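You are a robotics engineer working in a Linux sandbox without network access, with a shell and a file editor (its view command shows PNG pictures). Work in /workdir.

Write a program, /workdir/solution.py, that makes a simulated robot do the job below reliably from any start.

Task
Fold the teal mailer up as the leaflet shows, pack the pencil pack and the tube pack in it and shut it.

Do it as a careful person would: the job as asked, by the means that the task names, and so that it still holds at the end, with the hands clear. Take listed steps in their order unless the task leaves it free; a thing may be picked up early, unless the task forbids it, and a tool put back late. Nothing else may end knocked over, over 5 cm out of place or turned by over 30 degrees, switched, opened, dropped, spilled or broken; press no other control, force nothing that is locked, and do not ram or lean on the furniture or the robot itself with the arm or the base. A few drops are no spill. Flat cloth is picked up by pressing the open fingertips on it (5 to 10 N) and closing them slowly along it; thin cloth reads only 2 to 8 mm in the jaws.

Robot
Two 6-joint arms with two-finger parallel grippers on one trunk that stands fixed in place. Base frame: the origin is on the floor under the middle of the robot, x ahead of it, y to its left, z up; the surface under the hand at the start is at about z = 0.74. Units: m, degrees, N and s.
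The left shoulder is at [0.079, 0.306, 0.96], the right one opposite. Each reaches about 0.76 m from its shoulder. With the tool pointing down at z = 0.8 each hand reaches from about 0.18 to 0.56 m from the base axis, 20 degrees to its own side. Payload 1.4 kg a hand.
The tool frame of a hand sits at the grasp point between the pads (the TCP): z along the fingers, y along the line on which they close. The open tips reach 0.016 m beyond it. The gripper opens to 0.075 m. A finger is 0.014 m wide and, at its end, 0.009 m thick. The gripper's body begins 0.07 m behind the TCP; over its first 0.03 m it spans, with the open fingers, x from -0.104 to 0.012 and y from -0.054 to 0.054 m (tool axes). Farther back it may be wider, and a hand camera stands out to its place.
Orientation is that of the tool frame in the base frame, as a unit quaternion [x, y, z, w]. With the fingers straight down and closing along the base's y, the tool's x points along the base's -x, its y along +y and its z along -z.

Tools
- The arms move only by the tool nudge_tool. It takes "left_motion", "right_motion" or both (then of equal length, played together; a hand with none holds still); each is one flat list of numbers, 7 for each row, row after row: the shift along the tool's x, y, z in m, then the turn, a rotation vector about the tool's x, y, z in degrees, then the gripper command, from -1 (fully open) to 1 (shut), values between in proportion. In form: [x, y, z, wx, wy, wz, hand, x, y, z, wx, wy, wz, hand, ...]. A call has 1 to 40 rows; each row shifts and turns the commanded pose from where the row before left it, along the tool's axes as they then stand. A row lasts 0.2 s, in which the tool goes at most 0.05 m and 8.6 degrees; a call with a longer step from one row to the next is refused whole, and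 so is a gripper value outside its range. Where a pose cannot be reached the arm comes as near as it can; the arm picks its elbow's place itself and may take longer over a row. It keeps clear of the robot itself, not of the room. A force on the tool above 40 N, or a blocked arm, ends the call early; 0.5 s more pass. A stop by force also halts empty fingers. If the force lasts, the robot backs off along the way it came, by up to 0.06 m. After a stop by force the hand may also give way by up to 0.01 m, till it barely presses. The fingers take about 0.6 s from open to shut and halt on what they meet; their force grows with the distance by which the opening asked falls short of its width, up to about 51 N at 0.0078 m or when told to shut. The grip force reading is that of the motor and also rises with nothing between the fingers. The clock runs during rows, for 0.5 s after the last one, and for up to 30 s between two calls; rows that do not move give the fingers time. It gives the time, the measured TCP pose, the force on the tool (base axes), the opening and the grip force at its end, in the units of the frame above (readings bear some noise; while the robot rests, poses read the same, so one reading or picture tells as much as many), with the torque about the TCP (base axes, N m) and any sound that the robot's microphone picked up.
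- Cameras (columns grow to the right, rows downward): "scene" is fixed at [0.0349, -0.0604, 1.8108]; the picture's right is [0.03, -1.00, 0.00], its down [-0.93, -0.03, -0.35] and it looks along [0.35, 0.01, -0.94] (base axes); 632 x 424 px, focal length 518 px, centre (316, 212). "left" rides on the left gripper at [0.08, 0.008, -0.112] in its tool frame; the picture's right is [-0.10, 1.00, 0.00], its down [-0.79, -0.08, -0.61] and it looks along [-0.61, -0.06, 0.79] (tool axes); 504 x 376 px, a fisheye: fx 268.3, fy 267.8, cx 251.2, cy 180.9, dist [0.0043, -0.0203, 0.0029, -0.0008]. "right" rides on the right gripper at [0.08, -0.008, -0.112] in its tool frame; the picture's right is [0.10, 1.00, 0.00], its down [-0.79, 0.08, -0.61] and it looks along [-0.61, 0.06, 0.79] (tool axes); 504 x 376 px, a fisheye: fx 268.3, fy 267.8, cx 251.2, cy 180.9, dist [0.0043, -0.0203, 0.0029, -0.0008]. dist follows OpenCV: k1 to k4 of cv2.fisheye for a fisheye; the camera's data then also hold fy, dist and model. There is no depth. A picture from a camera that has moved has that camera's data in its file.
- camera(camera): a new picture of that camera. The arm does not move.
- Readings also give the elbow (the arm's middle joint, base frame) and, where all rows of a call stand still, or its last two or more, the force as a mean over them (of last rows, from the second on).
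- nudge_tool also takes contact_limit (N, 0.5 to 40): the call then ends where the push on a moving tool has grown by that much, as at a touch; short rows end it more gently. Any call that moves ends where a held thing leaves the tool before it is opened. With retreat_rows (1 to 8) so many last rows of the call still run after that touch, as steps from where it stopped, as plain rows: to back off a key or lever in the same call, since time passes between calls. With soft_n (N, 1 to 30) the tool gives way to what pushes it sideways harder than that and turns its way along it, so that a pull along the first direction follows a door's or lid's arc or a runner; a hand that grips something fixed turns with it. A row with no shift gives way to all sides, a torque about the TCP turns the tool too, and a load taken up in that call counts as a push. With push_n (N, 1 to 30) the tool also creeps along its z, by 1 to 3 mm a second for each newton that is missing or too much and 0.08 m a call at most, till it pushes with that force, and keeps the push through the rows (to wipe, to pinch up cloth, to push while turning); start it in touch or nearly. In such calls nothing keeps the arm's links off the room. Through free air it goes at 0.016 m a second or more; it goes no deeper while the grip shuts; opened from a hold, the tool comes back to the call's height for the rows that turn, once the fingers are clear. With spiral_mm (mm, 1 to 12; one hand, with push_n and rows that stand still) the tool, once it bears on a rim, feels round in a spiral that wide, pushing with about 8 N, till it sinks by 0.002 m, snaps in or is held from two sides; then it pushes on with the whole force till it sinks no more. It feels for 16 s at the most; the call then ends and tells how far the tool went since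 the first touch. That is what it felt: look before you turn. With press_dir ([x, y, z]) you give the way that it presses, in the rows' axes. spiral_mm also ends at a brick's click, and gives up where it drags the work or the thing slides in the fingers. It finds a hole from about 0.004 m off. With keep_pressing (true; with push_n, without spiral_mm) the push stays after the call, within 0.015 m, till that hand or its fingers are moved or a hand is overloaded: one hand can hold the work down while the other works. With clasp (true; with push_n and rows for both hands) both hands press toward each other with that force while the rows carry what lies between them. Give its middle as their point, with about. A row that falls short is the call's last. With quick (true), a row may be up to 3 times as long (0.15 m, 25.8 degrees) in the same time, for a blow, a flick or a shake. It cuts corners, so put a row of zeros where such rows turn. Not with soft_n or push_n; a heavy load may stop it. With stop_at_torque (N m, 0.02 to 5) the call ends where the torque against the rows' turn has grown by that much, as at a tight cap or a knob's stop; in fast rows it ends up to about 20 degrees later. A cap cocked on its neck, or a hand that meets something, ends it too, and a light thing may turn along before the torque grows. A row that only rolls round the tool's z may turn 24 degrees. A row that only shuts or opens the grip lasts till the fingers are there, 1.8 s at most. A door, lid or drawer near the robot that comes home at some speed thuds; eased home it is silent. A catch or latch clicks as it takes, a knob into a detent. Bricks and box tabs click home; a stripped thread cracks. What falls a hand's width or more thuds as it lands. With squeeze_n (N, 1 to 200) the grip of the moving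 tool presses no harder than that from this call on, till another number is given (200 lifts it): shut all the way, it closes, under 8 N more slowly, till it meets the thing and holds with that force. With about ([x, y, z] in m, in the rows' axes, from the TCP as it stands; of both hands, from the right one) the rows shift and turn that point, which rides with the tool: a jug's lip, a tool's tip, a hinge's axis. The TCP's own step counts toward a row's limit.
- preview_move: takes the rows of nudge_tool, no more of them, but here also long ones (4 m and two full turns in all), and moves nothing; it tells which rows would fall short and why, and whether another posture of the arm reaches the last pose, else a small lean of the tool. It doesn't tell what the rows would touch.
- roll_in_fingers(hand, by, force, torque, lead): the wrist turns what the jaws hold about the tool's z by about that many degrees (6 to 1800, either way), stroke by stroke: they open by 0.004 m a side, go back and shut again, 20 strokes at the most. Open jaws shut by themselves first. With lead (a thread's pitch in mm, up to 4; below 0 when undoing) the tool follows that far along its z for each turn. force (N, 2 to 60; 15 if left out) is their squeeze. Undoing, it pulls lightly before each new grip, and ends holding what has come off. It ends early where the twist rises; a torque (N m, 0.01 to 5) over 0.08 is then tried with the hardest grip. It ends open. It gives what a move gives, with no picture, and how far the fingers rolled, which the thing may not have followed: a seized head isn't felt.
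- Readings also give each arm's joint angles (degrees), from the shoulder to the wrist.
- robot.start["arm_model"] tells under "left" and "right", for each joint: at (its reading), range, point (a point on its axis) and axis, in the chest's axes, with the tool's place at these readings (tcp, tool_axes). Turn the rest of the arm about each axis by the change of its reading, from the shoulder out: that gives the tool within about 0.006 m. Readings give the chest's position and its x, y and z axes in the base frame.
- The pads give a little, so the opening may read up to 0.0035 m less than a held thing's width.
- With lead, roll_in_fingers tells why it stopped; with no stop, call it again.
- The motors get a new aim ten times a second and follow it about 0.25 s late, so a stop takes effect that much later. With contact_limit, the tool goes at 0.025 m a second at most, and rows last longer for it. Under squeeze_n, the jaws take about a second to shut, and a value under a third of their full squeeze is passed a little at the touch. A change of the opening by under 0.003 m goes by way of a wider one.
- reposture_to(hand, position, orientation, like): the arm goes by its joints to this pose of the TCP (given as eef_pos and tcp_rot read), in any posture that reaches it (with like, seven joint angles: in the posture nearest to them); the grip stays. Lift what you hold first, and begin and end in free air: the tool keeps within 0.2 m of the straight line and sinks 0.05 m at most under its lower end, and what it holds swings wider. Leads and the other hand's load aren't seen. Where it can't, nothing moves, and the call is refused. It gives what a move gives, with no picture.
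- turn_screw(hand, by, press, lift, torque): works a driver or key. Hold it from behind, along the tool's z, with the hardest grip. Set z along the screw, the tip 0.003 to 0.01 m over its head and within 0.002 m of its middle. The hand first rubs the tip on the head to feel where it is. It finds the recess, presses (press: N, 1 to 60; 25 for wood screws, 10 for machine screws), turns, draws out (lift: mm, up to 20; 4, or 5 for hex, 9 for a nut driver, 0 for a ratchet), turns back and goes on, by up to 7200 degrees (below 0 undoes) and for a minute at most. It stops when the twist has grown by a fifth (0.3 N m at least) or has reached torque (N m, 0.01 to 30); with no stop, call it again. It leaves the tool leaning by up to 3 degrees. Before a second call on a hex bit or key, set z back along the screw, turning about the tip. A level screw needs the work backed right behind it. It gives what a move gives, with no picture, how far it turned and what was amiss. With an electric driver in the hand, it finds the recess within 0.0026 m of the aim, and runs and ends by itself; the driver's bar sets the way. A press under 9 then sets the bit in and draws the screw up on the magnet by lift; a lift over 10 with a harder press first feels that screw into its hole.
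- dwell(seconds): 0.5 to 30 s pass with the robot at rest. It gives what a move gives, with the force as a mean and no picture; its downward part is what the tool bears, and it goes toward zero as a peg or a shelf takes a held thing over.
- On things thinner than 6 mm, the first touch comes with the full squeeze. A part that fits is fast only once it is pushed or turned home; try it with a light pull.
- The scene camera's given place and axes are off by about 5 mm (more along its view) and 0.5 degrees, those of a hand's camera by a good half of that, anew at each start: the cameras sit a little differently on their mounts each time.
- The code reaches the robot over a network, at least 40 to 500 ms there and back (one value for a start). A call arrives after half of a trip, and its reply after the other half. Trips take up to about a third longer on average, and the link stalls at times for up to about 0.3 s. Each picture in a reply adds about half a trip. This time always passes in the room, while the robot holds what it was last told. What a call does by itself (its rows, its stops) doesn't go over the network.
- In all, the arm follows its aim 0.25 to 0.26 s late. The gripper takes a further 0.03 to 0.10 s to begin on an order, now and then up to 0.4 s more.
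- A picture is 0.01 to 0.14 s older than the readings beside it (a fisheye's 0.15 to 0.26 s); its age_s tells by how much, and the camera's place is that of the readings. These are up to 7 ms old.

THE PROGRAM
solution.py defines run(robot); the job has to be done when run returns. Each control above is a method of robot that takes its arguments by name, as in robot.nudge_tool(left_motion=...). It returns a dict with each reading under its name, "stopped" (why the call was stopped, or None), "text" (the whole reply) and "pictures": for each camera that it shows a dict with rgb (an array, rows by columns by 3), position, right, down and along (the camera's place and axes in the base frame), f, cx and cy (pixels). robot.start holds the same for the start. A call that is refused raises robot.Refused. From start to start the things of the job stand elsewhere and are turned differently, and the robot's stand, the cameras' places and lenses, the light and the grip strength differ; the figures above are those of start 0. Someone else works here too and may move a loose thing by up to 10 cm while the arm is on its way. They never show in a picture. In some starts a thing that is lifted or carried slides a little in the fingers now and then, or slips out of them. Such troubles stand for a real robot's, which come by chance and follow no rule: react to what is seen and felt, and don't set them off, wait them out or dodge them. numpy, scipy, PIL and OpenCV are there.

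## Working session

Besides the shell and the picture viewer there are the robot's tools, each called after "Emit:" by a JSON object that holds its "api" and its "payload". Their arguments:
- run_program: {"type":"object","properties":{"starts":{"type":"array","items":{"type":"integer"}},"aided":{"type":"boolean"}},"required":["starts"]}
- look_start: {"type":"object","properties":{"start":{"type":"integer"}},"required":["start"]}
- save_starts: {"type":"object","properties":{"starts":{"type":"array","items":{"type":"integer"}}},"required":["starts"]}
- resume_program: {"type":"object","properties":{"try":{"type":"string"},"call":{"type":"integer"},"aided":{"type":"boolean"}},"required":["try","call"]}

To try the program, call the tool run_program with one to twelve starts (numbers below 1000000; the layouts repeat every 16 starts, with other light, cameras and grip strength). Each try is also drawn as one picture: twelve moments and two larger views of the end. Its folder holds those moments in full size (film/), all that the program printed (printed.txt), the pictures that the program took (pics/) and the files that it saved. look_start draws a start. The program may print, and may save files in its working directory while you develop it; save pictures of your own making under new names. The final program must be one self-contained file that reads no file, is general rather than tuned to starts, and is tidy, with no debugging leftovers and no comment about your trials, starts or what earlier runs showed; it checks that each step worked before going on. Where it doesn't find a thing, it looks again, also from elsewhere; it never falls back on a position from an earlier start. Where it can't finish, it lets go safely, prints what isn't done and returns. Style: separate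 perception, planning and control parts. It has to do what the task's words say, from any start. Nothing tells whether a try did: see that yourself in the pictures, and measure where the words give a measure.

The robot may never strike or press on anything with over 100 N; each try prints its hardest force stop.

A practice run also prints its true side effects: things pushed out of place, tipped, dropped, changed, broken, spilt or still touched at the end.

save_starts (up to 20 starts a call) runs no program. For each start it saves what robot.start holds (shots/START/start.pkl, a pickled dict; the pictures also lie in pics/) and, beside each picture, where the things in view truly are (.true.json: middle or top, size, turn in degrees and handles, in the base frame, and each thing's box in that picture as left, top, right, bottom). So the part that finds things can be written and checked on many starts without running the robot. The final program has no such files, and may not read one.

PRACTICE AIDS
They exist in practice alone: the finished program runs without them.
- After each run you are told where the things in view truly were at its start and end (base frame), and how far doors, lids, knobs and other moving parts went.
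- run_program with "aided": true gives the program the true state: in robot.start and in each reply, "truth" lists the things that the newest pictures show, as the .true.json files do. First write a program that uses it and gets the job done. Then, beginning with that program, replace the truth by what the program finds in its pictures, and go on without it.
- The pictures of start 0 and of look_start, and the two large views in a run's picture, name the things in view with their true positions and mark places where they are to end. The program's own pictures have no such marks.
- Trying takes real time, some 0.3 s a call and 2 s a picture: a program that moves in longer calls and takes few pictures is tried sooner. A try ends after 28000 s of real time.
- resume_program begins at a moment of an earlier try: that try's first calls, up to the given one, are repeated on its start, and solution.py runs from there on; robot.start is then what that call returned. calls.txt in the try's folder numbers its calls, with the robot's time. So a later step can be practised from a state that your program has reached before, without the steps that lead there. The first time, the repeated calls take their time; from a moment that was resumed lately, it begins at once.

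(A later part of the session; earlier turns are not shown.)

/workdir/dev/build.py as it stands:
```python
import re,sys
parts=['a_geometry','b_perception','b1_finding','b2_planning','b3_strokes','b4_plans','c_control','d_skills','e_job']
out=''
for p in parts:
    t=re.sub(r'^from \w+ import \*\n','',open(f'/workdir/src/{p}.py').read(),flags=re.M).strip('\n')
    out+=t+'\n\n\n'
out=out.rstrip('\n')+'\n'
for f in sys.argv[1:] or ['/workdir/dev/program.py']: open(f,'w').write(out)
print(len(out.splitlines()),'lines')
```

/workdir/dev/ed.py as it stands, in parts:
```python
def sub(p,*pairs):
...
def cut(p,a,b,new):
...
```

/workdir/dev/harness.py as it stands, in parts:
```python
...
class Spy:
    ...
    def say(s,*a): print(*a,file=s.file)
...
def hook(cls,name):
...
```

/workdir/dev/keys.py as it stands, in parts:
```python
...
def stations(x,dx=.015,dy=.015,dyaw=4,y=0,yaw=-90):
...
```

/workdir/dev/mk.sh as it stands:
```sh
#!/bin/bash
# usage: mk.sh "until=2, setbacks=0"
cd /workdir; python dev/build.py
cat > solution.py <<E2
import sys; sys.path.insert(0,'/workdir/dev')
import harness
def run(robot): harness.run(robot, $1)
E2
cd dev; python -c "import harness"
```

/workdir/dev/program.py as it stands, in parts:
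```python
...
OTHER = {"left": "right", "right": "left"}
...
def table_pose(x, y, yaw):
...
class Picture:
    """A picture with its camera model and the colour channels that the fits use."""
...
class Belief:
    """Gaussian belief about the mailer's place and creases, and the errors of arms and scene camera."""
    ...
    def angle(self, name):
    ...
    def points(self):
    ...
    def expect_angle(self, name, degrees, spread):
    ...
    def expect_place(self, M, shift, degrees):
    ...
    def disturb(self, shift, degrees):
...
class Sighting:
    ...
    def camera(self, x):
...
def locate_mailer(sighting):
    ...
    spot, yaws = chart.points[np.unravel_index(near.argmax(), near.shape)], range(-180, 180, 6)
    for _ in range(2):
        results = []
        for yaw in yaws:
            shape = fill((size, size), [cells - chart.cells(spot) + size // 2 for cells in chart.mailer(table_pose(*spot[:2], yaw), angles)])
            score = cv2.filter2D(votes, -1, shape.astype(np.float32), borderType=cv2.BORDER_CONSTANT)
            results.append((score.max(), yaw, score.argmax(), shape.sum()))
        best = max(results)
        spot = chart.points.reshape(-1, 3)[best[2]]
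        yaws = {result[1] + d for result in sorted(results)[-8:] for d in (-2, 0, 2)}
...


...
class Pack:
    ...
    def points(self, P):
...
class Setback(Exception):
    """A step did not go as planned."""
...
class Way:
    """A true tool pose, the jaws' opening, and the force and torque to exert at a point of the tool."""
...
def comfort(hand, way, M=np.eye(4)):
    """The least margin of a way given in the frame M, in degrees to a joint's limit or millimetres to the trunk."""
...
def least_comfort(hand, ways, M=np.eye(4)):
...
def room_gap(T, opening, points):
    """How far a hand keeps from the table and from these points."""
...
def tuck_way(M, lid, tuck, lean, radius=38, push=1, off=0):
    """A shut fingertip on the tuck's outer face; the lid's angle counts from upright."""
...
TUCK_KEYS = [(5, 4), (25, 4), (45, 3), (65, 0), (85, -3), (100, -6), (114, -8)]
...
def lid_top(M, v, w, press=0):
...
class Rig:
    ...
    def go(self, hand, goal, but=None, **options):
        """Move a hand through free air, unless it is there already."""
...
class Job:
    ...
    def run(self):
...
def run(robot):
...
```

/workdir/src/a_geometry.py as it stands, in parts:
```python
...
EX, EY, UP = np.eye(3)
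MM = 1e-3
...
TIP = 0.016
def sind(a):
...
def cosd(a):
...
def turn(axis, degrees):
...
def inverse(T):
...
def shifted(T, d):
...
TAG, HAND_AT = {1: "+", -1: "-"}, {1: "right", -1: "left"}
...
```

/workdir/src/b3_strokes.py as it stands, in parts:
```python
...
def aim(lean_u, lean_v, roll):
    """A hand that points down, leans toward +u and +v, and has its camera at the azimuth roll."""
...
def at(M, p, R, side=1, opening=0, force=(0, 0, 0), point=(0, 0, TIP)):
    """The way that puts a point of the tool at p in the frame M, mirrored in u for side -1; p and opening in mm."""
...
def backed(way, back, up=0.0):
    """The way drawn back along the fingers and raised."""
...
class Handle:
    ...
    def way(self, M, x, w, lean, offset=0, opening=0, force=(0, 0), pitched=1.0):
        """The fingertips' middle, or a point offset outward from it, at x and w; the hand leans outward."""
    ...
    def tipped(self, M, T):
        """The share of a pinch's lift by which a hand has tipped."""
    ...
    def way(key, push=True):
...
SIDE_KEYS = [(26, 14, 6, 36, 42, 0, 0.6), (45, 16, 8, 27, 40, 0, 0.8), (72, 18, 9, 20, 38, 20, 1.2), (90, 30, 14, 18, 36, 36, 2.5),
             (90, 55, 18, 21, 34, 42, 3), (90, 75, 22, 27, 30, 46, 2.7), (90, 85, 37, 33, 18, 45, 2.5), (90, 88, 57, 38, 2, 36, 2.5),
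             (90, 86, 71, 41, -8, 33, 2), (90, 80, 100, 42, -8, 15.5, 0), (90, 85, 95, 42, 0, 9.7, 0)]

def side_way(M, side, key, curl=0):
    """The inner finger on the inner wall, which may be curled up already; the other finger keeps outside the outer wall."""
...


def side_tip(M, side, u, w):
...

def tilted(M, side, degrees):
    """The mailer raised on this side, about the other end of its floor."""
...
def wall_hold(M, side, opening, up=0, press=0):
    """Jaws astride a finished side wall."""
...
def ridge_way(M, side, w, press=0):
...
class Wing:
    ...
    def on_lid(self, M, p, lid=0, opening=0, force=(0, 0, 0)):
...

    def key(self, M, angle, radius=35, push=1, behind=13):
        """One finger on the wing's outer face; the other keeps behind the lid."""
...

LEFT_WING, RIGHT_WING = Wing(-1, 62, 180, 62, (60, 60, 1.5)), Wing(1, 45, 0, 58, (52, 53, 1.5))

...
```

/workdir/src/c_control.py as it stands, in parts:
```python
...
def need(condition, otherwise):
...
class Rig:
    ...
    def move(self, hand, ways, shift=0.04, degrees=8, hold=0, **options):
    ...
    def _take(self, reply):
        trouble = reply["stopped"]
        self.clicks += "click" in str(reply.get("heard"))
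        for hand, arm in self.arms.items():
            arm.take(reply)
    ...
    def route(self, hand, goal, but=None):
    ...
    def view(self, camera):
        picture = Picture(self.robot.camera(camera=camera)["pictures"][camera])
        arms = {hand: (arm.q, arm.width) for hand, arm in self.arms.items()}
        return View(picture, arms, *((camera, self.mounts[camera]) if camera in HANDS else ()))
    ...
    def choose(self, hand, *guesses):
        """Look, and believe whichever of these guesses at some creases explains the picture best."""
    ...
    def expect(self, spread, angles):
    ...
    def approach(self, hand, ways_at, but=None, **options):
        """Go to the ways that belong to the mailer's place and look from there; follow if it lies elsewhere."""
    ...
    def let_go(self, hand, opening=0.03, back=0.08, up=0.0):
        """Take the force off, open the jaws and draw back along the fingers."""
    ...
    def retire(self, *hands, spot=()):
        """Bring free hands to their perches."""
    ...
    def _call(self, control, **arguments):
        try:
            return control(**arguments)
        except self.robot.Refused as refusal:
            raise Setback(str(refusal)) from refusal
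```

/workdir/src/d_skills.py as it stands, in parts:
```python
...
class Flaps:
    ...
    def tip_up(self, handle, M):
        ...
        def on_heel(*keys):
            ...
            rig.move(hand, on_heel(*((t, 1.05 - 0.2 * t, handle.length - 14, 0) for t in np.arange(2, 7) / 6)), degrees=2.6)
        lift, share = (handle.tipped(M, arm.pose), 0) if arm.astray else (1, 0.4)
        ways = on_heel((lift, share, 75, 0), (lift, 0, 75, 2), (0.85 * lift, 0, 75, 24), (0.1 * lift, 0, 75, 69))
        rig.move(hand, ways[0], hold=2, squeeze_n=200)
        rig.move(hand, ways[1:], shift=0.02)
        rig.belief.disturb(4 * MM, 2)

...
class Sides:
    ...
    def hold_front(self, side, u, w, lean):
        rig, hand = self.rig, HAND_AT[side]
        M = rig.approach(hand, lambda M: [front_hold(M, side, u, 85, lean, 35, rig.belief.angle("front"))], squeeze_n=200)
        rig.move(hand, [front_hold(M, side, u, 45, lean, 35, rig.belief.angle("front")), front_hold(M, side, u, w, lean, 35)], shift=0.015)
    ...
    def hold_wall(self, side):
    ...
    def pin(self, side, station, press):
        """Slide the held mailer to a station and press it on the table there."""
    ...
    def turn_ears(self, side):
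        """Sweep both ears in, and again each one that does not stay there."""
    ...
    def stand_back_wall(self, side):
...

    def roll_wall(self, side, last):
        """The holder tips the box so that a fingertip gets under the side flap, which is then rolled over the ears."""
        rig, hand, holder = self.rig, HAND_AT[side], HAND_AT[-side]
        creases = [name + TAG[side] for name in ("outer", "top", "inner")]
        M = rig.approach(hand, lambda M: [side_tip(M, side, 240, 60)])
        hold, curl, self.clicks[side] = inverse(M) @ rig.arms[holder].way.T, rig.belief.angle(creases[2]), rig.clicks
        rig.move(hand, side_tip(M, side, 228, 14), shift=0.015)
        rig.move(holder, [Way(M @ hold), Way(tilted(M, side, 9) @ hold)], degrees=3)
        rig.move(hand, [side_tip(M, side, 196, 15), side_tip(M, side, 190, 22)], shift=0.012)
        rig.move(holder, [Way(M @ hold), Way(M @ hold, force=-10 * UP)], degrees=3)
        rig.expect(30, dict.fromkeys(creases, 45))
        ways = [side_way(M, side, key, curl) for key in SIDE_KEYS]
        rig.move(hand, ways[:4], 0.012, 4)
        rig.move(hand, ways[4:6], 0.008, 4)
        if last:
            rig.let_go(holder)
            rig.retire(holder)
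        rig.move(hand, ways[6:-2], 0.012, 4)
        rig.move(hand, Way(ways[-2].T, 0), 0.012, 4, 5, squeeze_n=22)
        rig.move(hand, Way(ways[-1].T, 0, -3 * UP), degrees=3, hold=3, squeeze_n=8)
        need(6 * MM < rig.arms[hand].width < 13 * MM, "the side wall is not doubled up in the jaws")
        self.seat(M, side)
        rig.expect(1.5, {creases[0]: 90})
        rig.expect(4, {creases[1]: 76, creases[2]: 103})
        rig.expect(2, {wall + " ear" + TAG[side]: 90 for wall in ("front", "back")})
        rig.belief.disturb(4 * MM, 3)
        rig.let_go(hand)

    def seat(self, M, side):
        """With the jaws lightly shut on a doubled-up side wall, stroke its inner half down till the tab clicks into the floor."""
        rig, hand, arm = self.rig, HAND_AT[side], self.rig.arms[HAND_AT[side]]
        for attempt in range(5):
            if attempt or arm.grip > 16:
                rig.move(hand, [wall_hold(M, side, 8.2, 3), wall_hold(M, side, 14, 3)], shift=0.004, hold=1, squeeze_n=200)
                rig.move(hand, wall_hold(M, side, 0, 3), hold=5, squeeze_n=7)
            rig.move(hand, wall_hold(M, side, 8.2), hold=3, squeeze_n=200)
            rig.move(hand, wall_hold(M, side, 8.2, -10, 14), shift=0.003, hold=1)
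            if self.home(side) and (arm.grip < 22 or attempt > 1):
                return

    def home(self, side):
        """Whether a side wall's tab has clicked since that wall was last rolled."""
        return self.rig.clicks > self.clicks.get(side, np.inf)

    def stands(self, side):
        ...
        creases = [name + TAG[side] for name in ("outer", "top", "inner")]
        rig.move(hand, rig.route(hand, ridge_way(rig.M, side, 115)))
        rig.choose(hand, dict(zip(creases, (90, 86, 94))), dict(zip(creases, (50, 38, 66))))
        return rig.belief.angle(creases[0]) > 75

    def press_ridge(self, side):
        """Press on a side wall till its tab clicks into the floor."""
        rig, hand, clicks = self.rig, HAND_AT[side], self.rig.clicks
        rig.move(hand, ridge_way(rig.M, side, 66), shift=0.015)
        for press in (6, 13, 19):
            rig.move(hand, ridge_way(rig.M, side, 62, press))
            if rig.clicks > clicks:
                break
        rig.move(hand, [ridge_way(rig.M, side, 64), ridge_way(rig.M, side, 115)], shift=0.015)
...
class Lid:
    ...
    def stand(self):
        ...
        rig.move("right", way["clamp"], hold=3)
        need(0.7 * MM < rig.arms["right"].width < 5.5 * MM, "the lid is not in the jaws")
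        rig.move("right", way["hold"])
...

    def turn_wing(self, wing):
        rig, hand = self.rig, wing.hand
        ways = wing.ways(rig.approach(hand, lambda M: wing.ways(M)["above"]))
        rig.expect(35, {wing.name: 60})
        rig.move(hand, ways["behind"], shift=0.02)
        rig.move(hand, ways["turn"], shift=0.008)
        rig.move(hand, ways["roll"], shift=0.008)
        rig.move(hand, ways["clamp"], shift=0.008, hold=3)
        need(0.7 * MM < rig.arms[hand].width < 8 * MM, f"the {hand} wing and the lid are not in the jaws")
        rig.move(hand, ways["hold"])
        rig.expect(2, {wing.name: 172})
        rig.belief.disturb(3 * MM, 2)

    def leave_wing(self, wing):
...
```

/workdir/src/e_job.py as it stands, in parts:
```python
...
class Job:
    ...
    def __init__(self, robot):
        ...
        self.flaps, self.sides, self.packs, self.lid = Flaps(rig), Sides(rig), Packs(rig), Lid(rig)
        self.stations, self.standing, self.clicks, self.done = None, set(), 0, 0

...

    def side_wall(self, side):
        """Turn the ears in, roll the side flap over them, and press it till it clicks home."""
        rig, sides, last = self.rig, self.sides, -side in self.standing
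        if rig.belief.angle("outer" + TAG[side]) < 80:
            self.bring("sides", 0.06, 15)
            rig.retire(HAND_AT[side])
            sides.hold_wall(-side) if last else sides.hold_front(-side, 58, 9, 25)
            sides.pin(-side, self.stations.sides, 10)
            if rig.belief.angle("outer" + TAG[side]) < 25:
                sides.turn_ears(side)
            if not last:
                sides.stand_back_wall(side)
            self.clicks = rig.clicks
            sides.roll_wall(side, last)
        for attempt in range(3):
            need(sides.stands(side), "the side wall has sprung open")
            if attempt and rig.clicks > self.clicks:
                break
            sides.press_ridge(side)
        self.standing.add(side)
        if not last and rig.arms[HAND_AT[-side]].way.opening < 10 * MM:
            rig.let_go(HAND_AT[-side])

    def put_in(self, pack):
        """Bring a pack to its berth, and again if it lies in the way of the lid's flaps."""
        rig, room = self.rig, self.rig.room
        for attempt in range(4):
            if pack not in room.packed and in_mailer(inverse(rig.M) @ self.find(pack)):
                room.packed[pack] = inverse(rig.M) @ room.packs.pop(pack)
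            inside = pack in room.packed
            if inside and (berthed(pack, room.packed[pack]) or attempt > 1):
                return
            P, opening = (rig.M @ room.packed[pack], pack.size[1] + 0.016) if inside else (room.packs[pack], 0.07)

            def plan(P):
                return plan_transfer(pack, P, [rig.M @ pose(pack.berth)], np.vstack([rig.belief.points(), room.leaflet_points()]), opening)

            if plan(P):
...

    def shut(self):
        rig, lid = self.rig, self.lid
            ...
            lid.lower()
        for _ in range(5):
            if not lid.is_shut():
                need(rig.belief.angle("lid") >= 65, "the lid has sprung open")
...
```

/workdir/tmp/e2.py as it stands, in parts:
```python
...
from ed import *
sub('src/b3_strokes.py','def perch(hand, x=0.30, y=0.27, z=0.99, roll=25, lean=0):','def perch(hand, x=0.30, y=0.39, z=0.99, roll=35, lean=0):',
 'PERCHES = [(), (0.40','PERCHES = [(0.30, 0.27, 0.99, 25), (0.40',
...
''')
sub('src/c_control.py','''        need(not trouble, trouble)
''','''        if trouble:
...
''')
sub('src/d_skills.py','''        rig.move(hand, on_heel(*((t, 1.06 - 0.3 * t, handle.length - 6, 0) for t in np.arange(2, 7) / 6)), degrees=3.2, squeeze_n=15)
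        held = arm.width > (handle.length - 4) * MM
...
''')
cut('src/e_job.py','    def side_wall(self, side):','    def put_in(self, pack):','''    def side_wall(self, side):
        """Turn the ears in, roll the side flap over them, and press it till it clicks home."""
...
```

```bash
cd /workdir; cp -r src old/src_083; cat > /tmp/e1.py <<'EOF'
import sys; sys.path.insert(0,'/workdir/dev')
from ed import *
sub('src/d_skills.py',
'''        lift, share = (handle.tipped(M, arm.pose), 0) if arm.astray else (1, 0.4)
        ways = on_heel((lift, share, 75, 0), (lift, 0, 75, 2), (0.85 * lift, 0, 75, 24), (0.1 * lift, 0, 75, 69))
        rig.move(hand, ways[0], hold=2, squeeze_n=200)
        rig.move(hand, ways[1:], shift=0.02)
''',
'''        for _ in range(2):
            lift, share = (handle.tipped(M, arm.pose), 0) if arm.astray else (1, 0.4)
            ways = on_heel((lift, share, 75, 0), (lift, 0, 75, 2), (0.85 * lift, 0, 75, 24), (0.1 * lift, 0, 75, 69))
            with contextlib.suppress(Setback):
                rig.move(hand, ways[0], hold=2, squeeze_n=200)
                break
        rig.move(hand, ways[1:], shift=0.02)
''')
cut('src/d_skills.py','    def roll_wall(self, side, last):','    def seat(self, M, side):',
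'''    def roll_wall(self, side, last):
        """The holder tips the box so that a fingertip gets under the side flap, which is then rolled over the ears."""
        rig, hand, holder = self.rig, HAND_AT[side], HAND_AT[-side]
        M = rig.approach(hand, lambda M: [side_tip(M, side, 240, 60)])
        hold, curl = inverse(M) @ rig.arms[holder].way.T, rig.belief.angle("inner" + TAG[side])
        rig.move(hand, side_tip(M, side, 228, 14), shift=0.015)
        rig.move(holder, [Way(M @ hold), Way(tilted(M, side, 9) @ hold)], degrees=3)
        rig.move(hand, [side_tip(M, side, 196, 15), side_tip(M, side, 190, 22)], shift=0.012)
        rig.move(holder, [Way(M @ hold), Way(M @ hold, force=-10 * UP)], degrees=3)
        rig.expect(30, side_creases(side, 45, 45, 45))
        ways = [side_way(M, side, key, curl) for key in SIDE_KEYS[:6]]
        rig.move(hand, ways[:4], 0.012, 4)
        rig.move(hand, ways[4:], 0.008, 4)
        self.double_up(M, side, last)

    def roll_again(self, side, last):
        """One finger pushes a side wall that has sprung open upright, and the other one comes down on its inner half."""
        rig, hand = self.rig, HAND_AT[side]
        M = rig.approach(hand, lambda M: [backed(sprung_ways(M, side)[0], 0.06)], squeeze_n=200)
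        rig.move(hand, sprung_ways(M, side), 0.008, 4)
        self.double_up(M, side, last)

    def double_up(self, M, side, last):
        """Shut the jaws on a side flap that stands between them, so that its inner half comes down inside."""
        rig, hand, holder = self.rig, HAND_AT[side], HAND_AT[-side]
        ways, self.clicks[side] = [side_way(M, side, key) for key in SIDE_KEYS[6:]], rig.clicks
        rig.expect(20, side_creases(side, *SPRUNG))
        if last:
            rig.let_go(holder)
            rig.retire(holder)
        rig.move(hand, ways[:-2], 0.012, 4)
        rig.move(hand, Way(ways[-2].T, 0), 0.012, 4, 5, squeeze_n=22)
        rig.move(hand, Way(ways[-1].T, 0, -3 * UP), degrees=3, hold=3, squeeze_n=8)
        need(6 * MM < rig.arms[hand].width < 13 * MM, "the side wall is not doubled up in the jaws")
        rig.expect(2, {wall + " ear" + TAG[side]: 90 for wall in ("front", "back")})
        self.seat(M, side)

''')
cut('src/d_skills.py','    def seat(self, M, side):','    def home(self, side):',
'''    def seat(self, M, side):
        """With the jaws lightly shut on a doubled-up side wall, stroke its inner half down till the tab clicks into the floor."""
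        rig, hand, arm = self.rig, HAND_AT[side], self.rig.arms[HAND_AT[side]]
        for attempt in range(5):
            if attempt or arm.grip > 16:
                rig.move(hand, [wall_hold(M, side, 8.2, 3), wall_hold(M, side, 14, 3)], shift=0.004, hold=1, squeeze_n=200)
                rig.move(hand, wall_hold(M, side, 0, 3), hold=5, squeeze_n=7)
            rig.move(hand, wall_hold(M, side, 8.2), hold=3, squeeze_n=200)
            rig.move(hand, wall_hold(M, side, 8.2, -10, 14), shift=0.003, hold=1)
            if self.home(side) and (arm.grip < 22 or attempt > 1):
                break
        rig.expect(3, side_creases(side, *SHUT))
        rig.belief.disturb(4 * MM, 3)
        rig.let_go(hand)

''')
sub('src/d_skills.py',
'''        creases = [name + TAG[side] for name in ("outer", "top", "inner")]
        rig.move(hand, rig.route(hand, ridge_way(rig.M, side, 115)))
        rig.choose(hand, dict(zip(creases, (90, 86, 94))), dict(zip(creases, (50, 38, 66))))
        return rig.belief.angle(creases[0]) > 75
''',
'''        rig.move(hand, rig.route(hand, ridge_way(rig.M, side, 115)))
        rig.choose(hand, side_creases(side, *SHUT), side_creases(side, *SPRUNG))
        return rig.belief.angle("outer" + TAG[side]) > 75
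''',
'''        rig, hand, clicks = self.rig, HAND_AT[side], self.rig.clicks
        rig.move(hand, ridge_way(rig.M, side, 66), shift=0.015)''',
'''        rig, hand = self.rig, HAND_AT[side]
        rig.move(hand, ridge_way(rig.M, side, 66), shift=0.015)''',
'''            if rig.clicks > clicks:
                break''','''            if self.home(side):
                break''',
'''    def turn_wing(self, wing):
        rig, hand = self.rig, wing.hand
        ways = wing.ways(rig.approach(hand, lambda M: wing.ways(M)["above"]))
''','''    def turn_wing(self, wing):
        """Roll a wing flat against the lid, which is then held upright."""
        rig, hand = self.rig, wing.hand

        def plan(M):
            return wing.ways(M, rig.belief.angle("back") + rig.belief.angle("lid") - 90)

        ways = plan(rig.approach(hand, lambda M: plan(M)["above"]))
''',
'''        rig.move(hand, ways["hold"])
        rig.expect(2, {wing.name: 172})
''','''        rig.move(hand, ways["hold"], 0.01, 5)
        rig.expect(2, {wing.name: 172, "lid": 0})
''')
sub('src/b3_strokes.py',
'''def side_way(M, side, key, curl=0):''',
'''SHUT, SPRUNG = (90, 86, 94), (50, 42, 66)


def side_creases(side, *angles):
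    return {name + TAG[side]: angle for name, angle in zip(("outer", "top", "inner"), angles)}


def side_way(M, side, key, curl=0):''',
'''def tilted(M, side, degrees):''',
'''def sprung_ways(M, side):
    """Open jaws come astride a side flap that has sprung open, and the outer finger pushes it upright."""
    return [at(M, (u, -10, w), turn(EY, lean) @ aim(0, -12, -90), side, opening, (-push, 0, 0), (0, -opening / 2 * MM, TIP))
            for u, w, lean, opening, push in ((134, 36, 30, 75, 0), (100, 30, 30, 75, 2), (91, 26, 30, 75, 3), (90, 26, 25, 50, 3))]


def tilted(M, side, degrees):''')
cut('src/b3_strokes.py','    def key(self, M, angle, radius=35, push=1, behind=13):','LEFT_WING, RIGHT_WING',
'''    def key(self, M, lid, angle, radius=35, push=1, behind=13):
        """One finger on the wing's outer face, clear of the side wall; the other keeps behind the lid."""
        u, inward = 77 + radius * cosd(angle) + 1.5 * sind(angle), radius * sind(angle) - 1.5 * cosd(angle)
        along, pad = self.along + max(lid, 0) / 5, inward - 8 * np.clip((105 - angle) / 30, 0, 1)
        rear = min(pad, -behind)
        force = push * (angle > 0) * 1.7 * (0.4 * angle + 12) / radius * np.array([-sind(angle), 0, cosd(angle)])
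        return self.on_lid(M, (u + 7 * cosd(self.lean), along - 7 * sind(self.lean), (pad + rear) / 2), lid, pad - rear, force)

    def ways(self, M, lid=0):
        lid *= abs(lid) > 10
        return {"above": [backed(self.key(M, lid, -20), 0.015, 0.04)], "behind": [self.key(M, lid, -20)],
                "turn": [self.key(M, lid, *key) for key in ((5, 34), (25, 36), (45, 39), (65, 39))],
                "roll": [self.key(M, lid, angle) for angle in (85, 105, 125)],
                "clamp": [self.key(M, lid, 140, 30, behind=10), self.on_lid(M, self.clamp, lid)],
                "hold": [self.on_lid(M, self.clamp, lid / 2), self.on_lid(M, self.clamp, force=(0, -2.5, 0))],
                "leave": [self.on_lid(M, self.clamp)] + [self.key(M, 0, angle, push=0) for angle in (140, 120, 95, 75)]
                + [Way(shifted(self.key(M, 0, 75).T, M[:3, :3] @ [self.side * 0.05, 0, 0.04]))]}


''')
sub('src/c_control.py',
'''        picture = Picture(self.robot.camera(camera=camera)["pictures"][camera])
''','''        reply = self._call(self.robot.camera, camera=camera)
        picture = Picture(reply["pictures"][camera])
''',
'''        self.clicks += "click" in str(reply.get("heard"))
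''','',
'''            return control(**arguments)
        except self.robot.Refused as refusal:
            raise Setback(str(refusal)) from refusal
''','''            reply = control(**arguments)
        except self.robot.Refused as refusal:
            raise Setback(str(refusal)) from refusal
        self.clicks += "click" in str(reply.get("heard"))
        return reply
''')
sub('src/c_control.py','''        reply = self._call(self.robot.camera, camera=camera)
        picture = Picture(reply["pictures"][camera])
''','''        picture = Picture(self._call(self.robot.camera, camera=camera)["pictures"][camera])
''')
cut('src/e_job.py','    def side_wall(self, side):','    def put_in(self, pack):',
'''    def side_wall(self, side):
        """Turn the ears in, roll the side flap over them, and press and stroke it till it clicks home."""
        rig, sides, last = self.rig, self.sides, self.sides.home(-side)
        if rig.belief.angle("outer" + TAG[side]) < 75:
            self.roll_side(side, last)
        for attempt in range(4):
            need(sides.stands(side), "the side wall has sprung open")
            if sides.home(side):
                break
            if attempt % 2:
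                sides.hold_wall(side)
                sides.seat(rig.M, side)
            else:
                sides.press_ridge(side)
        need(sides.home(side), "the side wall does not click home")
        if rig.arms[HAND_AT[-side]].holding:
            rig.let_go(HAND_AT[-side])

    def roll_side(self, side, last):
        rig, sides = self.rig, self.sides
        self.bring("sides", 0.06, 15)
        rig.retire(HAND_AT[side])
        if last:
            sides.hold_wall(-side)
        else:
            sides.hold_front(-side, 58, 9, 25)
        sides.pin(-side, self.stations.sides, 10)
        outer, top, inner = (rig.belief.angle(name + TAG[side]) for name in ("outer", "top", "inner"))
        if outer > 25 and top + inner > 85:
            return sides.roll_again(side, last)
        if outer < 25:
            sides.turn_ears(side)
        if not last:
            sides.stand_back_wall(side)
        sides.roll_wall(side, last)

''')
sub('src/e_job.py','self.stations, self.standing, self.clicks, self.done = None, set(), 0, 0','self.stations, self.done = None, 0')
cut('src/e_job.py','    def shut(self):','        for _ in range(5):\n            if not lid.is_shut():',
'''    def turn_wings(self):
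        """Turn in the wings that are not yet; the left hand is left holding the lid upright."""
        rig, lid = self.rig, self.lid
        rig.retire("right")
        if rig.belief.angle(LEFT_WING.name) < 70:
            self.sides.hold_front(-1, 38, 22, 20)
            self.sides.pin(-1, self.stations.lid, 8)
            lid.stand()
            rig.let_go("left")
            lid.turn_wing(LEFT_WING)
            rig.let_go("right", 0.024, 0.11)
        else:
            lid.turn_wing(LEFT_WING)
            self.sides.pin(-1, self.stations.lid, 2.5)
        if rig.belief.angle(RIGHT_WING.name) < 80:
            lid.turn_wing(RIGHT_WING)
            lid.leave_wing(RIGHT_WING)

    def shut(self):
        rig, lid = self.rig, self.lid
        if rig.belief.angle("lid") < 65:
            self.turn_wings()
            lid.lower()
''')
EOF
python /tmp/e1.py; python dev/build.py; cat dev/ed.py; grep -n "SPANS" -A4 src/a_geometry.py | head; grep -h "turn_wing" runs/082_start3[2-6]/log.txt | grep -E "LOOK" | cut -c1-200
```

```text
2561 lines
def sub(p,*pairs):
    p='/workdir/'+p; s=open(p).read()
    for a,b in zip(pairs[::2],pairs[1::2]):
        assert s.count(a)==1,(p,a,s.count(a)); s=s.replace(a,b)
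    open(p,'w').write(s)
def cut(p,a,b,new):
    p='/workdir/'+p; s=open(p).read(); assert s.count(a)==1,(a,s.count(a)); i=s.index(a); j=s.index(b,i+1) if b else len(s)
    open(p,'w').write(s[:i]+new+s[j:])
177:SPANS = {"lid": (-60, 100), "front ear": (-25, 105), "back ear": (-60, 105), "wing": (-20, 180)}
178-
179-
180-class Panel:
181-    """A convex piece of the blank. Its outline (mm) begins and ends on its crease."""
--
185:        self.span = np.radians(SPANS.get(name.strip("+-"), (-8, 120)))
186-        self.outline = np.column_stack([np.array(outline) * MM, np.zeros(len(outline))])
187-        self.hinge = (self.outline[0] + self.outline[-1]) / 2
188-        self.axis = np.cross([*outward, 0.0], UP)
   292 LOOK left approach:8<turn_wing sound n59 s0.93 a0.86 loc[-0 -1 -1] dM[5 4 -1] in+ 94/87 top+ 86/93  5.8s
   300 LOOK right approach:8<turn_wing good n63 s0.84 a0.96 loc[0 0 0] dM[5 5 -1] top+ 86/93 tuck 2/14 ['inner-'] 5.9s
   258 LOOK left approach:8<turn_wing sound n57 s0.92 a0.90 loc[0 -0 -2] dM[6 -1 -1] in+ 94/87 top+ 86/93  5.9s
   266 LOOK right approach:8<turn_wing good n60 s0.81 a0.95 loc[1 0 0] dM[7 -0 -2] in- 95/89 top+ 86/93 tuck 3/11 ['inner-'] 6.3s
   267 LOOK left approach:8<turn_wing sound n78 s0.95 a0.86 loc[2 -1 -1] dM[-0 6 1] lid 1/-3 top+ 89/82 top- 85/81  6.0s
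   275 LOOK right approach:8<turn_wing sound n63 s0.81 a0.89 loc[-1 0 1] dM[-0 8 0] in- 94/98 top+ 89/82 tuck 0/11 ['inner-'] 6.0s
   273 LOOK left approach:8<turn_wing sound n60 s0.95 a0.91 loc[0 0 -1] dM[-0 9 0] in+ 94/98 top+ 86/81 wing+ 24/-0  5.3s
   281 LOOK right approach:8<turn_wing good n58 s0.80 a0.93 loc[-1 1 -1] dM[3 11 1] back 87/91 lid 1/-4 top+ 86/81 tuck 3/11 wing+ 23/10  2.8s
```

```bash
cd /workdir; cat > /tmp/e2.py <<'EOF'
import sys; sys.path.insert(0,'/workdir/dev')
from ed import *
sub('src/b3_strokes.py','''        lid *= abs(lid) > 10
''','')
sub('src/d_skills.py','''            return wing.ways(M, rig.belief.angle("back") + rig.belief.angle("lid") - 90)
''','''            return wing.ways(M, 0 if rig.arms[OTHER[hand]].holding else rig.belief.angle("back") + rig.belief.angle("lid") - 90)
''')
EOF
python /tmp/e2.py
cat > dev/x2.py <<'EOF'
"""fault injection by layout"""
from harness import *
LAY=[(343,-154),(432,87),(414,-2),(352,-3),(532,-37),(521,-236),(419,-23),(317,65),(302,-113),(497,101),(434,146),(420,-96),(364,-69),(470,-169),(467,-59),(437,-29)]
PLAN={1:({0},88),3:({1},55),9:({0,1},88),11:({1},88)}
def main(j):
    spy=j.rig.robot; lay=int(np.argmin(np.linalg.norm(np.array(LAY)/1e3-spy.M[:2,3],axis=1)))
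    walls,peak=PLAN.get(lay,(set(),0)); walls=set(walls); left={'lid':peak}
    spy.say('INJECT',lay,walls,peak)
    @hook(Sides,'double_up')
    def _(orig,s,M,side,last):
        if int(last) not in walls: return orig(s,M,side,last)
        walls.discard(int(last)); rig,hand,holder=s.rig,HAND_AT[side],HAND_AT[-side]
        ways,s.clicks[side]=[side_way(M,side,key) for key in SIDE_KEYS[6:]],rig.clicks
        if last: rig.let_go(holder); rig.retire(holder)
        rig.move(hand,ways[:-1],0.012,4,hold=3)
        rig.expect(3,side_creases(side,*SHUT)); rig.belief.disturb(4*MM,3); rig.let_go(hand)
    @hook(Lid,'lower')
    def _(orig,s):
        peak=left.pop('lid',0)
        if not peak: return orig(s)
        rig=s.rig; M=rig.M
        rig.go("right", backed(tuck_way(M, 0, -15, 4), 0, 0.035))
        rig.move("right", tuck_way(M, 0, -15, 4), shift=0.02)
        rig.move("right", [tuck_way(M, 0, *key) for key in TUCK_KEYS], shift=0.008)
        rig.move("right", [tuck_way(M, 0, *key,push=0) for key in TUCK_KEYS[::-1][1:5]]+[backed(tuck_way(M,0,30,3),0,.06)], shift=0.012)
        rig.expect(5,{'tuck':60}); rig.retire('right')
        c=lambda lid,opening=0,p=LEFT_WING.clamp: LEFT_WING.on_lid(M,p,lid,opening)
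        rig.move('left',[c(a) for a in np.linspace(8,min(peak,71),8)],shift=.02)
        e=min(peak,71)
        rig.move('left',[c(e,8),c(e,8),c(e,12,(75,68,0)),c(e,12,(125,95,-4))],shift=.01)
        rig.expect(10,{LEFT_WING.name:100}); rig.belief.disturb(8*MM,5)
        rig.expect(20,{'lid':40})
        if peak>71:
            rig.go('right',at(M,(0,-5,185),aim(30,-10,0)))
            rig.move('right',[lid_top(M,-15,140),lid_top(M,-30,112),lid_top(M,-32,93,2)],shift=.008)
            s.press_down(M)
        else: rig.expect(20,{'lid':80}); rig.expect(8,{'tuck':88})
    j.run()
EOF
dev/mk.sh "setbacks=8,main=__import__('x2').main"; cd dev; python -c "import x2"; cat > /tmp/t1.py <<'EOF'
import sys; sys.path.insert(0,'/workdir/dev')
from program import *
for M in (table_pose(.395,.025,-100),table_pose(.40,.04,-85),table_pose(.385,.02,-110)):
  for lid in (-42,-16,0,27,46):
    w=LEFT_WING.ways(M,lid)
    print(lid,{k:round(least_comfort('left',v)) for k,v in w.items()})
M=table_pose(.375,0,-90)
for s in (1,-1):
    print([round(comfort(HAND_AT[s],w)) for w in [backed(sprung_ways(M,s)[0],.06)]+sprung_ways(M,s)])
    b=Belief(); b.expect_place(M,.001,1)
    for n,a in {'front':89,'back':88,'lid':-42,**side_creases(s,*SPRUNG),'front ear'+TAG[s]:90,'back ear'+TAG[s]:90}.items(): b.expect_angle(n,a,1)
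    w=sprung_ways(M,s)[0]
    print([round(room_gap(backed(w,d).T,.075,b.points())*1e3,1) for d in (.06,.04,.02,.01,0)])
EOF
python /tmp/t1.py
```

```text
2560 lines
-42 {'above': -90, 'behind': -90, 'turn': -90, 'roll': -90, 'clamp': -90, 'hold': 6, 'leave': 10}
-16 {'above': -18, 'behind': -6, 'turn': -3, 'roll': 10, 'clamp': 14, 'hold': 26, 'leave': 10}
0 {'above': 8, 'behind': 19, 'turn': 21, 'roll': 26, 'clamp': 26, 'hold': 26, 'leave': 10}
27 {'above': 23, 'behind': 23, 'turn': 23, 'roll': 23, 'clamp': 24, 'hold': 25, 'leave': 10}
46 {'above': 18, 'behind': 19, 'turn': 18, 'roll': 20, 'clamp': 23, 'hold': 25, 'leave': 10}
-42 {'above': -14, 'behind': -5, 'turn': -4, 'roll': 5, 'clamp': 10, 'hold': 13, 'leave': 11}
-16 {'above': 20, 'behind': 26, 'turn': 25, 'roll': 14, 'clamp': 13, 'hold': 13, 'leave': 11}
0 {'above': 26, 'behind': 26, 'turn': 25, 'roll': 13, 'clamp': 12, 'hold': 13, 'leave': 11}
27 {'above': 25, 'behind': 26, 'turn': 25, 'roll': 14, 'clamp': 13, 'hold': 13, 'leave': 11}
46 {'above': 23, 'behind': 25, 'turn': 25, 'roll': 17, 'clamp': 16, 'hold': 13, 'leave': 11}
-42 {'above': -90, 'behind': -90, 'turn': -90, 'roll': -90, 'clamp': -90, 'hold': -90, 'leave': -13}
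-16 {'above': -90, 'behind': -90, 'turn': -90, 'roll': -16, 'clamp': -8, 'hold': 4, 'leave': -13}
0 {'above': -90, 'behind': -8, 'turn': -4, 'roll': 10, 'clamp': 16, 'hold': 16, 'leave': -13}
27 {'above': 19, 'behind': 23, 'turn': 23, 'roll': 23, 'clamp': 23, 'hold': 16, 'leave': -13}
46 {'above': 17, 'behind': 17, 'turn': 17, 'roll': 17, 'clamp': 18, 'hold': 16, 'leave': -13}
[48, 49, 51, 51, 53]
[np.float64(41.8), np.float64(24.1), np.float64(12.5), np.float64(5.7), np.float64(3.0)]
[48, 49, 51, 51, 53]
[np.float64(41.8), np.float64(24.1), np.float64(12.5), np.float64(5.7), np.float64(3.0)]
```

```bash
cd /workdir; cat > /tmp/e3.py <<'EOF'
import sys; sys.path.insert(0,'/workdir/dev')
from ed import *
sub('src/b3_strokes.py','((134, 36, 30, 75, 0),','((134, 35, 35, 75, 0),')
sub('src/d_skills.py','''need(0.7 * MM < rig.arms["right"].width < 5.5 * MM, "the lid is not in the jaws")''','''need(0.7 * MM < rig.arms["right"].width < 8 * MM, "the lid is not in the jaws")''')
sub('src/e_job.py','''        if rig.belief.angle(LEFT_WING.name) < 70:
''','''        if rig.belief.angle(LEFT_WING.name) < 70 or rig.belief.angle("lid") < 0:
''')
EOF
python /tmp/e3.py; dev/mk.sh "setbacks=8,main=__import__('x2').main"
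```

```text
2560 lines
```

Emit:
{"api": "run_program", "payload": {"starts": [49,51,57,59,48,52,53,54,56,58,62,63], "aided": true}}

```text
start 49: the program ran to its end; ended at 1157 s after 454 calls; force stops 1, the hardest at 40 N; side effects: none; picture: runs/084_start49/film.png
truly, at the start (base frame, m): teal mailer middle [0.432, 0.087, 0.741], turned -90.0 degrees; pencil pack middle [0.622, 0.324, 0.748], turned 5.0 degrees; teal mailer inside top [0.436, 0.087, 0.743], turned -90.0 degrees; tube pack middle [0.609, -0.161, 0.748], turned 160.0 degrees; teal mailer left inner wall middle [0.431, 0.268, 0.741], turned to -0.0 degrees (shut 90.0, open 0.0); teal mailer right inner wall middle [0.433, -0.094, 0.741], turned to -0.0 degrees (shut 90.0, open 0.0); teal mailer left wall top middle [0.431, 0.237, 0.741], turned to -0.0 degrees (shut 90.0, open 0.0); teal mailer left front ear middle [0.352, 0.194, 0.741], turned to -0.0 degrees (shut 90.0, open 0.0); teal mailer right wall top middle [0.432, -0.063, 0.741], turned to -0.0 degrees (shut 90.0, open 0.0); teal mailer left outer wall middle [0.431, 0.204, 0.741], turned to -0.0 degrees (shut 90.0, open 0.0)
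truly, at the end (base frame, m): teal mailer middle [0.386, 0.004, 0.741], turned -89.0 degrees; pencil pack middle [0.622, 0.324, 0.748], turned 5.0 degrees; teal mailer inside top [0.39, 0.004, 0.743], turned -89.0 degrees; tube pack middle [0.428, -0.454, 0.748], turned -179.0 degrees; teal mailer right inner wall middle [0.388, -0.177, 0.742], turned to 0.2 degrees (shut 90.0, open 0.0); teal mailer left wall top middle [0.385, 0.128, 0.791], turned to 40.3 degrees (shut 90.0, open 0.0); teal mailer right wall top middle [0.388, -0.146, 0.742], turned to 0.5 degrees (shut 90.0, open 0.0); teal mailer left inner wall middle [0.385, 0.101, 0.802], turned to 70.7 degrees (shut 90.0, open 0.0); teal mailer right front ear middle [0.329, -0.104, 0.768], turned to -0.1 degrees (shut 90.0, open 0.0); teal mailer left outer wall middle [0.385, 0.111, 0.764], turned to 51.6 degrees (shut 90.0, open 0.0); teal mailer right lid wing middle [0.485, -0.093, 0.832], turned to 0.4 degrees (shut 90.0, open 0.0); teal mailer right outer wall middle [0.387, -0.113, 0.742], turned to 0.3 degrees (shut 90.0, open 0.0); teal mailer left front ear middle [0.349, 0.089, 0.774], turned to 88.4 degrees (shut 90.0, open 0.0); teal mailer left lid wing middle [0.483, 0.103, 0.832], turned to 0.0 degrees (shut 90.0, open 0.0); teal mailer right back ear middle [0.456, -0.098, 0.767], turned to -36.4 degrees (shut 90.0, open 0.0); teal mailer left back ear middle [0.419, 0.09, 0.772], turned to 88.2 degrees (shut 90.0, open 0.0)
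truly, parts that move: teal mailer left inner wall turns from 90 (shut) to 0 (open) degrees: -0 at the start, -0 to 118.2 on the way, 70.7 at the end; teal mailer right inner wall turns from 90 (shut) to 0 (open) degrees: -0 at the start, -0 to 0.4 on the way, 0.2 at the end; teal mailer left wall top turns from 90 (shut) to 0 (open) degrees: -0 at the start, -0.1 to 75.2 on the way, 40.3 at the end; teal mailer left front ear turns from 90 (shut) to 0 (open) degrees: -0 at the start, -9.5 to 170.8 on the way, 88.4 at the end; teal mailer right wall top turns from 90 (shut) to 0 (open) degrees: -0 at the start, -0.1 to 4.9 on the way, 0.5 at the end; teal mailer left outer wall turns from 90 (shut) to 0 (open) degrees: -0 at the start, -0 to 90.8 on the way, 51.6 at the end; teal mailer front wall turns from 90 (shut) to 0 (open) degrees: 0 at the start, 0 to 142.3 on the way, 76.5 at the end; teal mailer left back ear turns from 90 (shut) to 0 (open) degrees: 0 at the start, -72.5 to 172 on the way, 88.2 at the end
call 165 side_wall:6 [387 -6 -91] back=84 be+=-37 be-=88 front=91 fe-=88 in-=57 lid=-40* out-=50 top-=37 tuck=11* pen[622 324 748 5 0] tub[428 -454 748 -179 0]
Setback while trying to fold the first side wall: the side wall has sprung open
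call 205 side_wall:6 [385 3 -89] back=83 be+=-37 be-=88 front=91 fe-=88 in-=70 lid=-40* out-=52 top-=40 tuck=11* pen[622 324 748 5 0] tub[428 -454 748 -179 0]
Setback while trying to fold the first side wall: the side wall has sprung open
call 245 side_wall:6 [383 3 -89] back=83 be+=-37 be-=88 front=90 fe-=88 in-=70 lid=-40* out-=52 top-=40 tuck=11* pen[622 324 748 5 0] tub[428 -454 748 -179 0]
Setback while trying to fold the first side wall: the side wall has sprung open
call 285 side_wall:6 [382 1 -89] back=82 be+=-37 be-=88 front=91 fe-=88 in-=71 lid=-40* out-=52 top-=40 tuck=11* pen[622 324 748 5 0] tub[428 -454 748 -179 0]
Setback while trying to fold the first side wall: the side wall has sprung open
call 322 seat:8<double_up [384 3 -89] back=82 be+=-36 be-=90 front=90 fe-=90 in-=115 lid=-40* out-=90 top-=65 tuck=11* pen[622 324 748 5 0] tub[428 -454 748 -179 0]
Setback while trying to fold the first side wall: stopped in row 5 (left hand): the held thing left the tool; the commanded pose is now the measured one
call 366 side_wall:6 [385 0 -90] back=82 be+=-36 be-=88 front=90 fe-=88 in-=71 lid=-40* out-=52 top-=40 tuck=12* pen[622 324 748 5 0] tub[428 -454 748 -179 0]
Setback while trying to fold the first side wall: the side wall has sprung open
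call 408 side_wall:6 [385 -2 -90] back=81 be+=-36 be-=88 front=91 fe-=88 in-=71 lid=-41* out-=52 top-=40 tuck=12* pen[622 324 748 5 0] tub[428 -454 748 -179 0]
Setback while trying to fold the first side wall: the side wall has sprung open
call 450 side_wall:6 [386 4 -89] back=82 be+=-36 be-=88 front=91 fe-=88 in-=71 lid=-41* out-=52 top-=40 tuck=12* pen[622 324 748 5 0] tub[428 -454 748 -179 0]
Setback while trying to fold the first side wall: the side wall has sprung open
Not done: fold the first side wall; fold the second side wall; put the pencil pack in; put the tube pack in; shut the lid
END 0@0 1@7 2@71 3@119 n 454 t1157 wall2040 [386 4 -89] back=82* be+=-36 be-=88 front=76* fe-=88 in-=71 lid=-41* out-=52 top-=40 tuck=12* pen[622 324 748 5 0] tub[428 -454 748 -179 0]

start 51: the program ran to its end; ended at 1009 s after 385 calls; force stops 2, the hardest at 40 N; side effects: none; picture: runs/084_start51/film.png
truly, at the start (base frame, m): teal mailer middle [0.352, -0.003, 0.741], turned -92.0 degrees; pencil pack middle [0.392, 0.351, 0.748], turned 69.0 degrees; teal mailer inside top [0.356, -0.003, 0.743], turned -92.0 degrees; tube pack middle [0.495, -0.21, 0.748], turned 126.0 degrees; teal mailer left front ear middle [0.276, 0.107, 0.741], turned to -0.0 degrees (shut 90.0, open 0.0); teal mailer left wall top middle [0.356, 0.147, 0.741], turned to -0.0 degrees (shut 90.0, open 0.0); teal mailer left outer wall middle [0.356, 0.114, 0.741], turned to -0.0 degrees (shut 90.0, open 0.0); teal mailer left inner wall middle [0.357, 0.178, 0.741], turned to -0.0 degrees (shut 90.0, open 0.0); teal mailer left back ear middle [0.434, 0.102, 0.741], turned to 0.0 degrees (shut 90.0, open 0.0); teal mailer front wall middle [0.272, -0.001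, 0.741], turned to 0.0 degrees (shut 90.0, open 0.0); teal mailer back wall middle [0.433, -0.005, 0.741], turned to -0.0 degrees (shut 90.0, open 0.0); teal mailer left lid wing middle [0.515, 0.09, 0.741], turned to 0.0 degrees (shut 90.0, open 0.0); teal mailer right front ear middle [0.27, -0.108, 0.741], turned to -0.0 degrees (shut 90.0, open 0.0); teal mailer lid middle [0.511, -0.008, 0.741], turned to -0.0 degrees (shut 90.0, open 0.0); teal mailer right outer wall middle [0.349, -0.121, 0.741], turned to -0.0 degrees (shut 90.0, open 0.0); teal mailer right back ear middle [0.428, -0.113, 0.741], turned to 0.0 degrees (shut 90.0, open 0.0)
truly, at the end (base frame, m): teal mailer middle [0.382, 0.084, 0.741], turned -81.0 degrees; pencil pack middle [0.382, 0.082, 0.751], turned -83.0 degrees; teal mailer inside top [0.386, 0.085, 0.743], turned -81.0 degrees; tube pack middle [0.386, 0.077, 0.768], turned -83.0 degrees; teal mailer left lid wing middle [0.392, 0.159, 0.846], turned to 103.6 degrees (shut 90.0, open 0.0); teal mailer tuck flap middle [0.393, 0.086, 0.911], turned to 49.0 degrees (shut 90.0, open 0.0); teal mailer left wall top middle [0.369, 0.169, 0.8], turned to 85.3 degrees (shut 90.0, open 0.0); teal mailer left outer wall middle [0.368, 0.172, 0.771], turned to 89.5 degrees (shut 90.0, open 0.0); teal mailer left inner wall middle [0.369, 0.165, 0.772], turned to 94.0 degrees (shut 90.0, open 0.0); teal mailer lid middle [0.423, 0.091, 0.849], turned to 8.4 degrees (shut 90.0, open 0.0); teal mailer front wall middle [0.331, 0.077, 0.77], turned to 91.0 degrees (shut 90.0, open 0.0); teal mailer back wall middle [0.432, 0.092, 0.771], turned to 91.3 degrees (shut 90.0, open 0.0); teal mailer right lid wing middle [0.414, 0.014, 0.845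], turned to 96.1 degrees (shut 90.0, open 0.0); teal mailer right wall top middle [0.395, 0.0, 0.8], turned to 89.6 degrees (shut 90.0, open 0.0); teal mailer right inner wall middle [0.394, 0.004, 0.771], turned to 89.7 degrees (shut 90.0, open 0.0); teal mailer right outer wall middle [0.395, -0.003, 0.771], turned to 89.5 degrees (shut 90.0, open 0.0)
truly, parts that move: teal mailer left front ear turns from 90 (shut) to 0 (open) degrees: -0 at the start, -6.5 to 171.8 on the way, 89.5 at the end; teal mailer left wall top turns from 90 (shut) to 0 (open) degrees: -0 at the start, -0.1 to 98.2 on the way, 85.3 at the end; teal mailer left outer wall turns from 90 (shut) to 0 (open) degrees: -0 at the start, -0 to 90.5 on the way, 89.5 at the end; teal mailer left inner wall turns from 90 (shut) to 0 (open) degrees: -0 at the start, -0 to 110.8 on the way, 94 at the end; teal mailer left back ear turns from 90 (shut) to 0 (open) degrees: 0 at the start, -78.8 to 172 on the way, 89.5 at the end; teal mailer front wall turns from 90 (shut) to 0 (open) degrees: 0 at the start, -0.8 to 141.8 on the way, 91 at the end; teal mailer back wall turns from 90 (shut) to 0 (open) degrees: -0 at the start, -0.2 to 163.5 on the way, 91.3 at the end; teal mailer left lid wing turns from 90 (shut) to 0 (open) degrees: 0 at the start, 0 to 172 on the way, 103.6 at the end
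0 -90] back=86* be+=89 be-=89 front=90* fe+=89 fe-=89 in+=90 in-=94 lid=-42* out+=90 out-=90 top+=90 top-=85 tuck=12* pen[1 -2 11 -1 0]in tub[507 -499 748 -136 0]
Setback while trying to put the tube pack in: the tube pack is not in the jaws
call 354 choose:9<is_shut [382 84 -81] back=91 be+=90 be-=90* front=91 fe+=90 fe-=90* in+=90 in-=94* lid=8 out+=90 out-=90* top+=90 top-=85 tuck=49 wing+=96 wing-=104 pen[2 -0 11 -2 0]in tub[8 3 28 -2 0]in
Setback while trying to shut the lid: the right hand's camera does not find the mailer
call 360 route:3<route [382 84 -81] back=91 be+=90* be-=90 front=91 fe+=90* fe-=90 in+=90* in-=94 lid=8 out+=90* out-=90 top+=90 top-=85 tuck=49 wing+=96 wing-=104 pen[2 -0 11 -2 0]in tub[8 3 28 -2 0]in
Setback while trying to shut the lid: the left hand cannot reach [ 0.372 -0.051  0.915]
call 365 route:3<route [382 84 -81] back=91 be+=90* be-=90 front=91 fe+=90* fe-=90 in+=90* in-=94 lid=8 out+=90* out-=90 top+=90 top-=85 tuck=49 wing+=96 wing-=104 pen[2 -0 11 -2 0]in tub[8 3 28 -2 0]in
Setback while trying to shut the lid: the left hand cannot reach [ 0.372 -0.052  0.915]
call 370 route:3<route [382 84 -81] back=91 be+=90* be-=90 front=91 fe+=90* fe-=90 in+=90* in-=94 lid=8 out+=90* out-=90 top+=90 top-=85 tuck=49 wing+=96 wing-=104 pen[2 -0 11 -2 0]in tub[8 3 28 -2 0]in
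Setback while trying to shut the lid: the left hand cannot reach [ 0.373 -0.052  0.915]
call 375 route:3<route [382 84 -81] back=91 be+=90* be-=90 front=91 fe+=90* fe-=90 in+=90* in-=94 lid=8 out+=90* out-=90 top+=90 top-=85 tuck=49 wing+=96 wing-=104 pen[2 -0 11 -2 0]in tub[8 3 28 -2 0]in
Setback while trying to shut the lid: the left hand cannot reach [ 0.371 -0.052  0.915]
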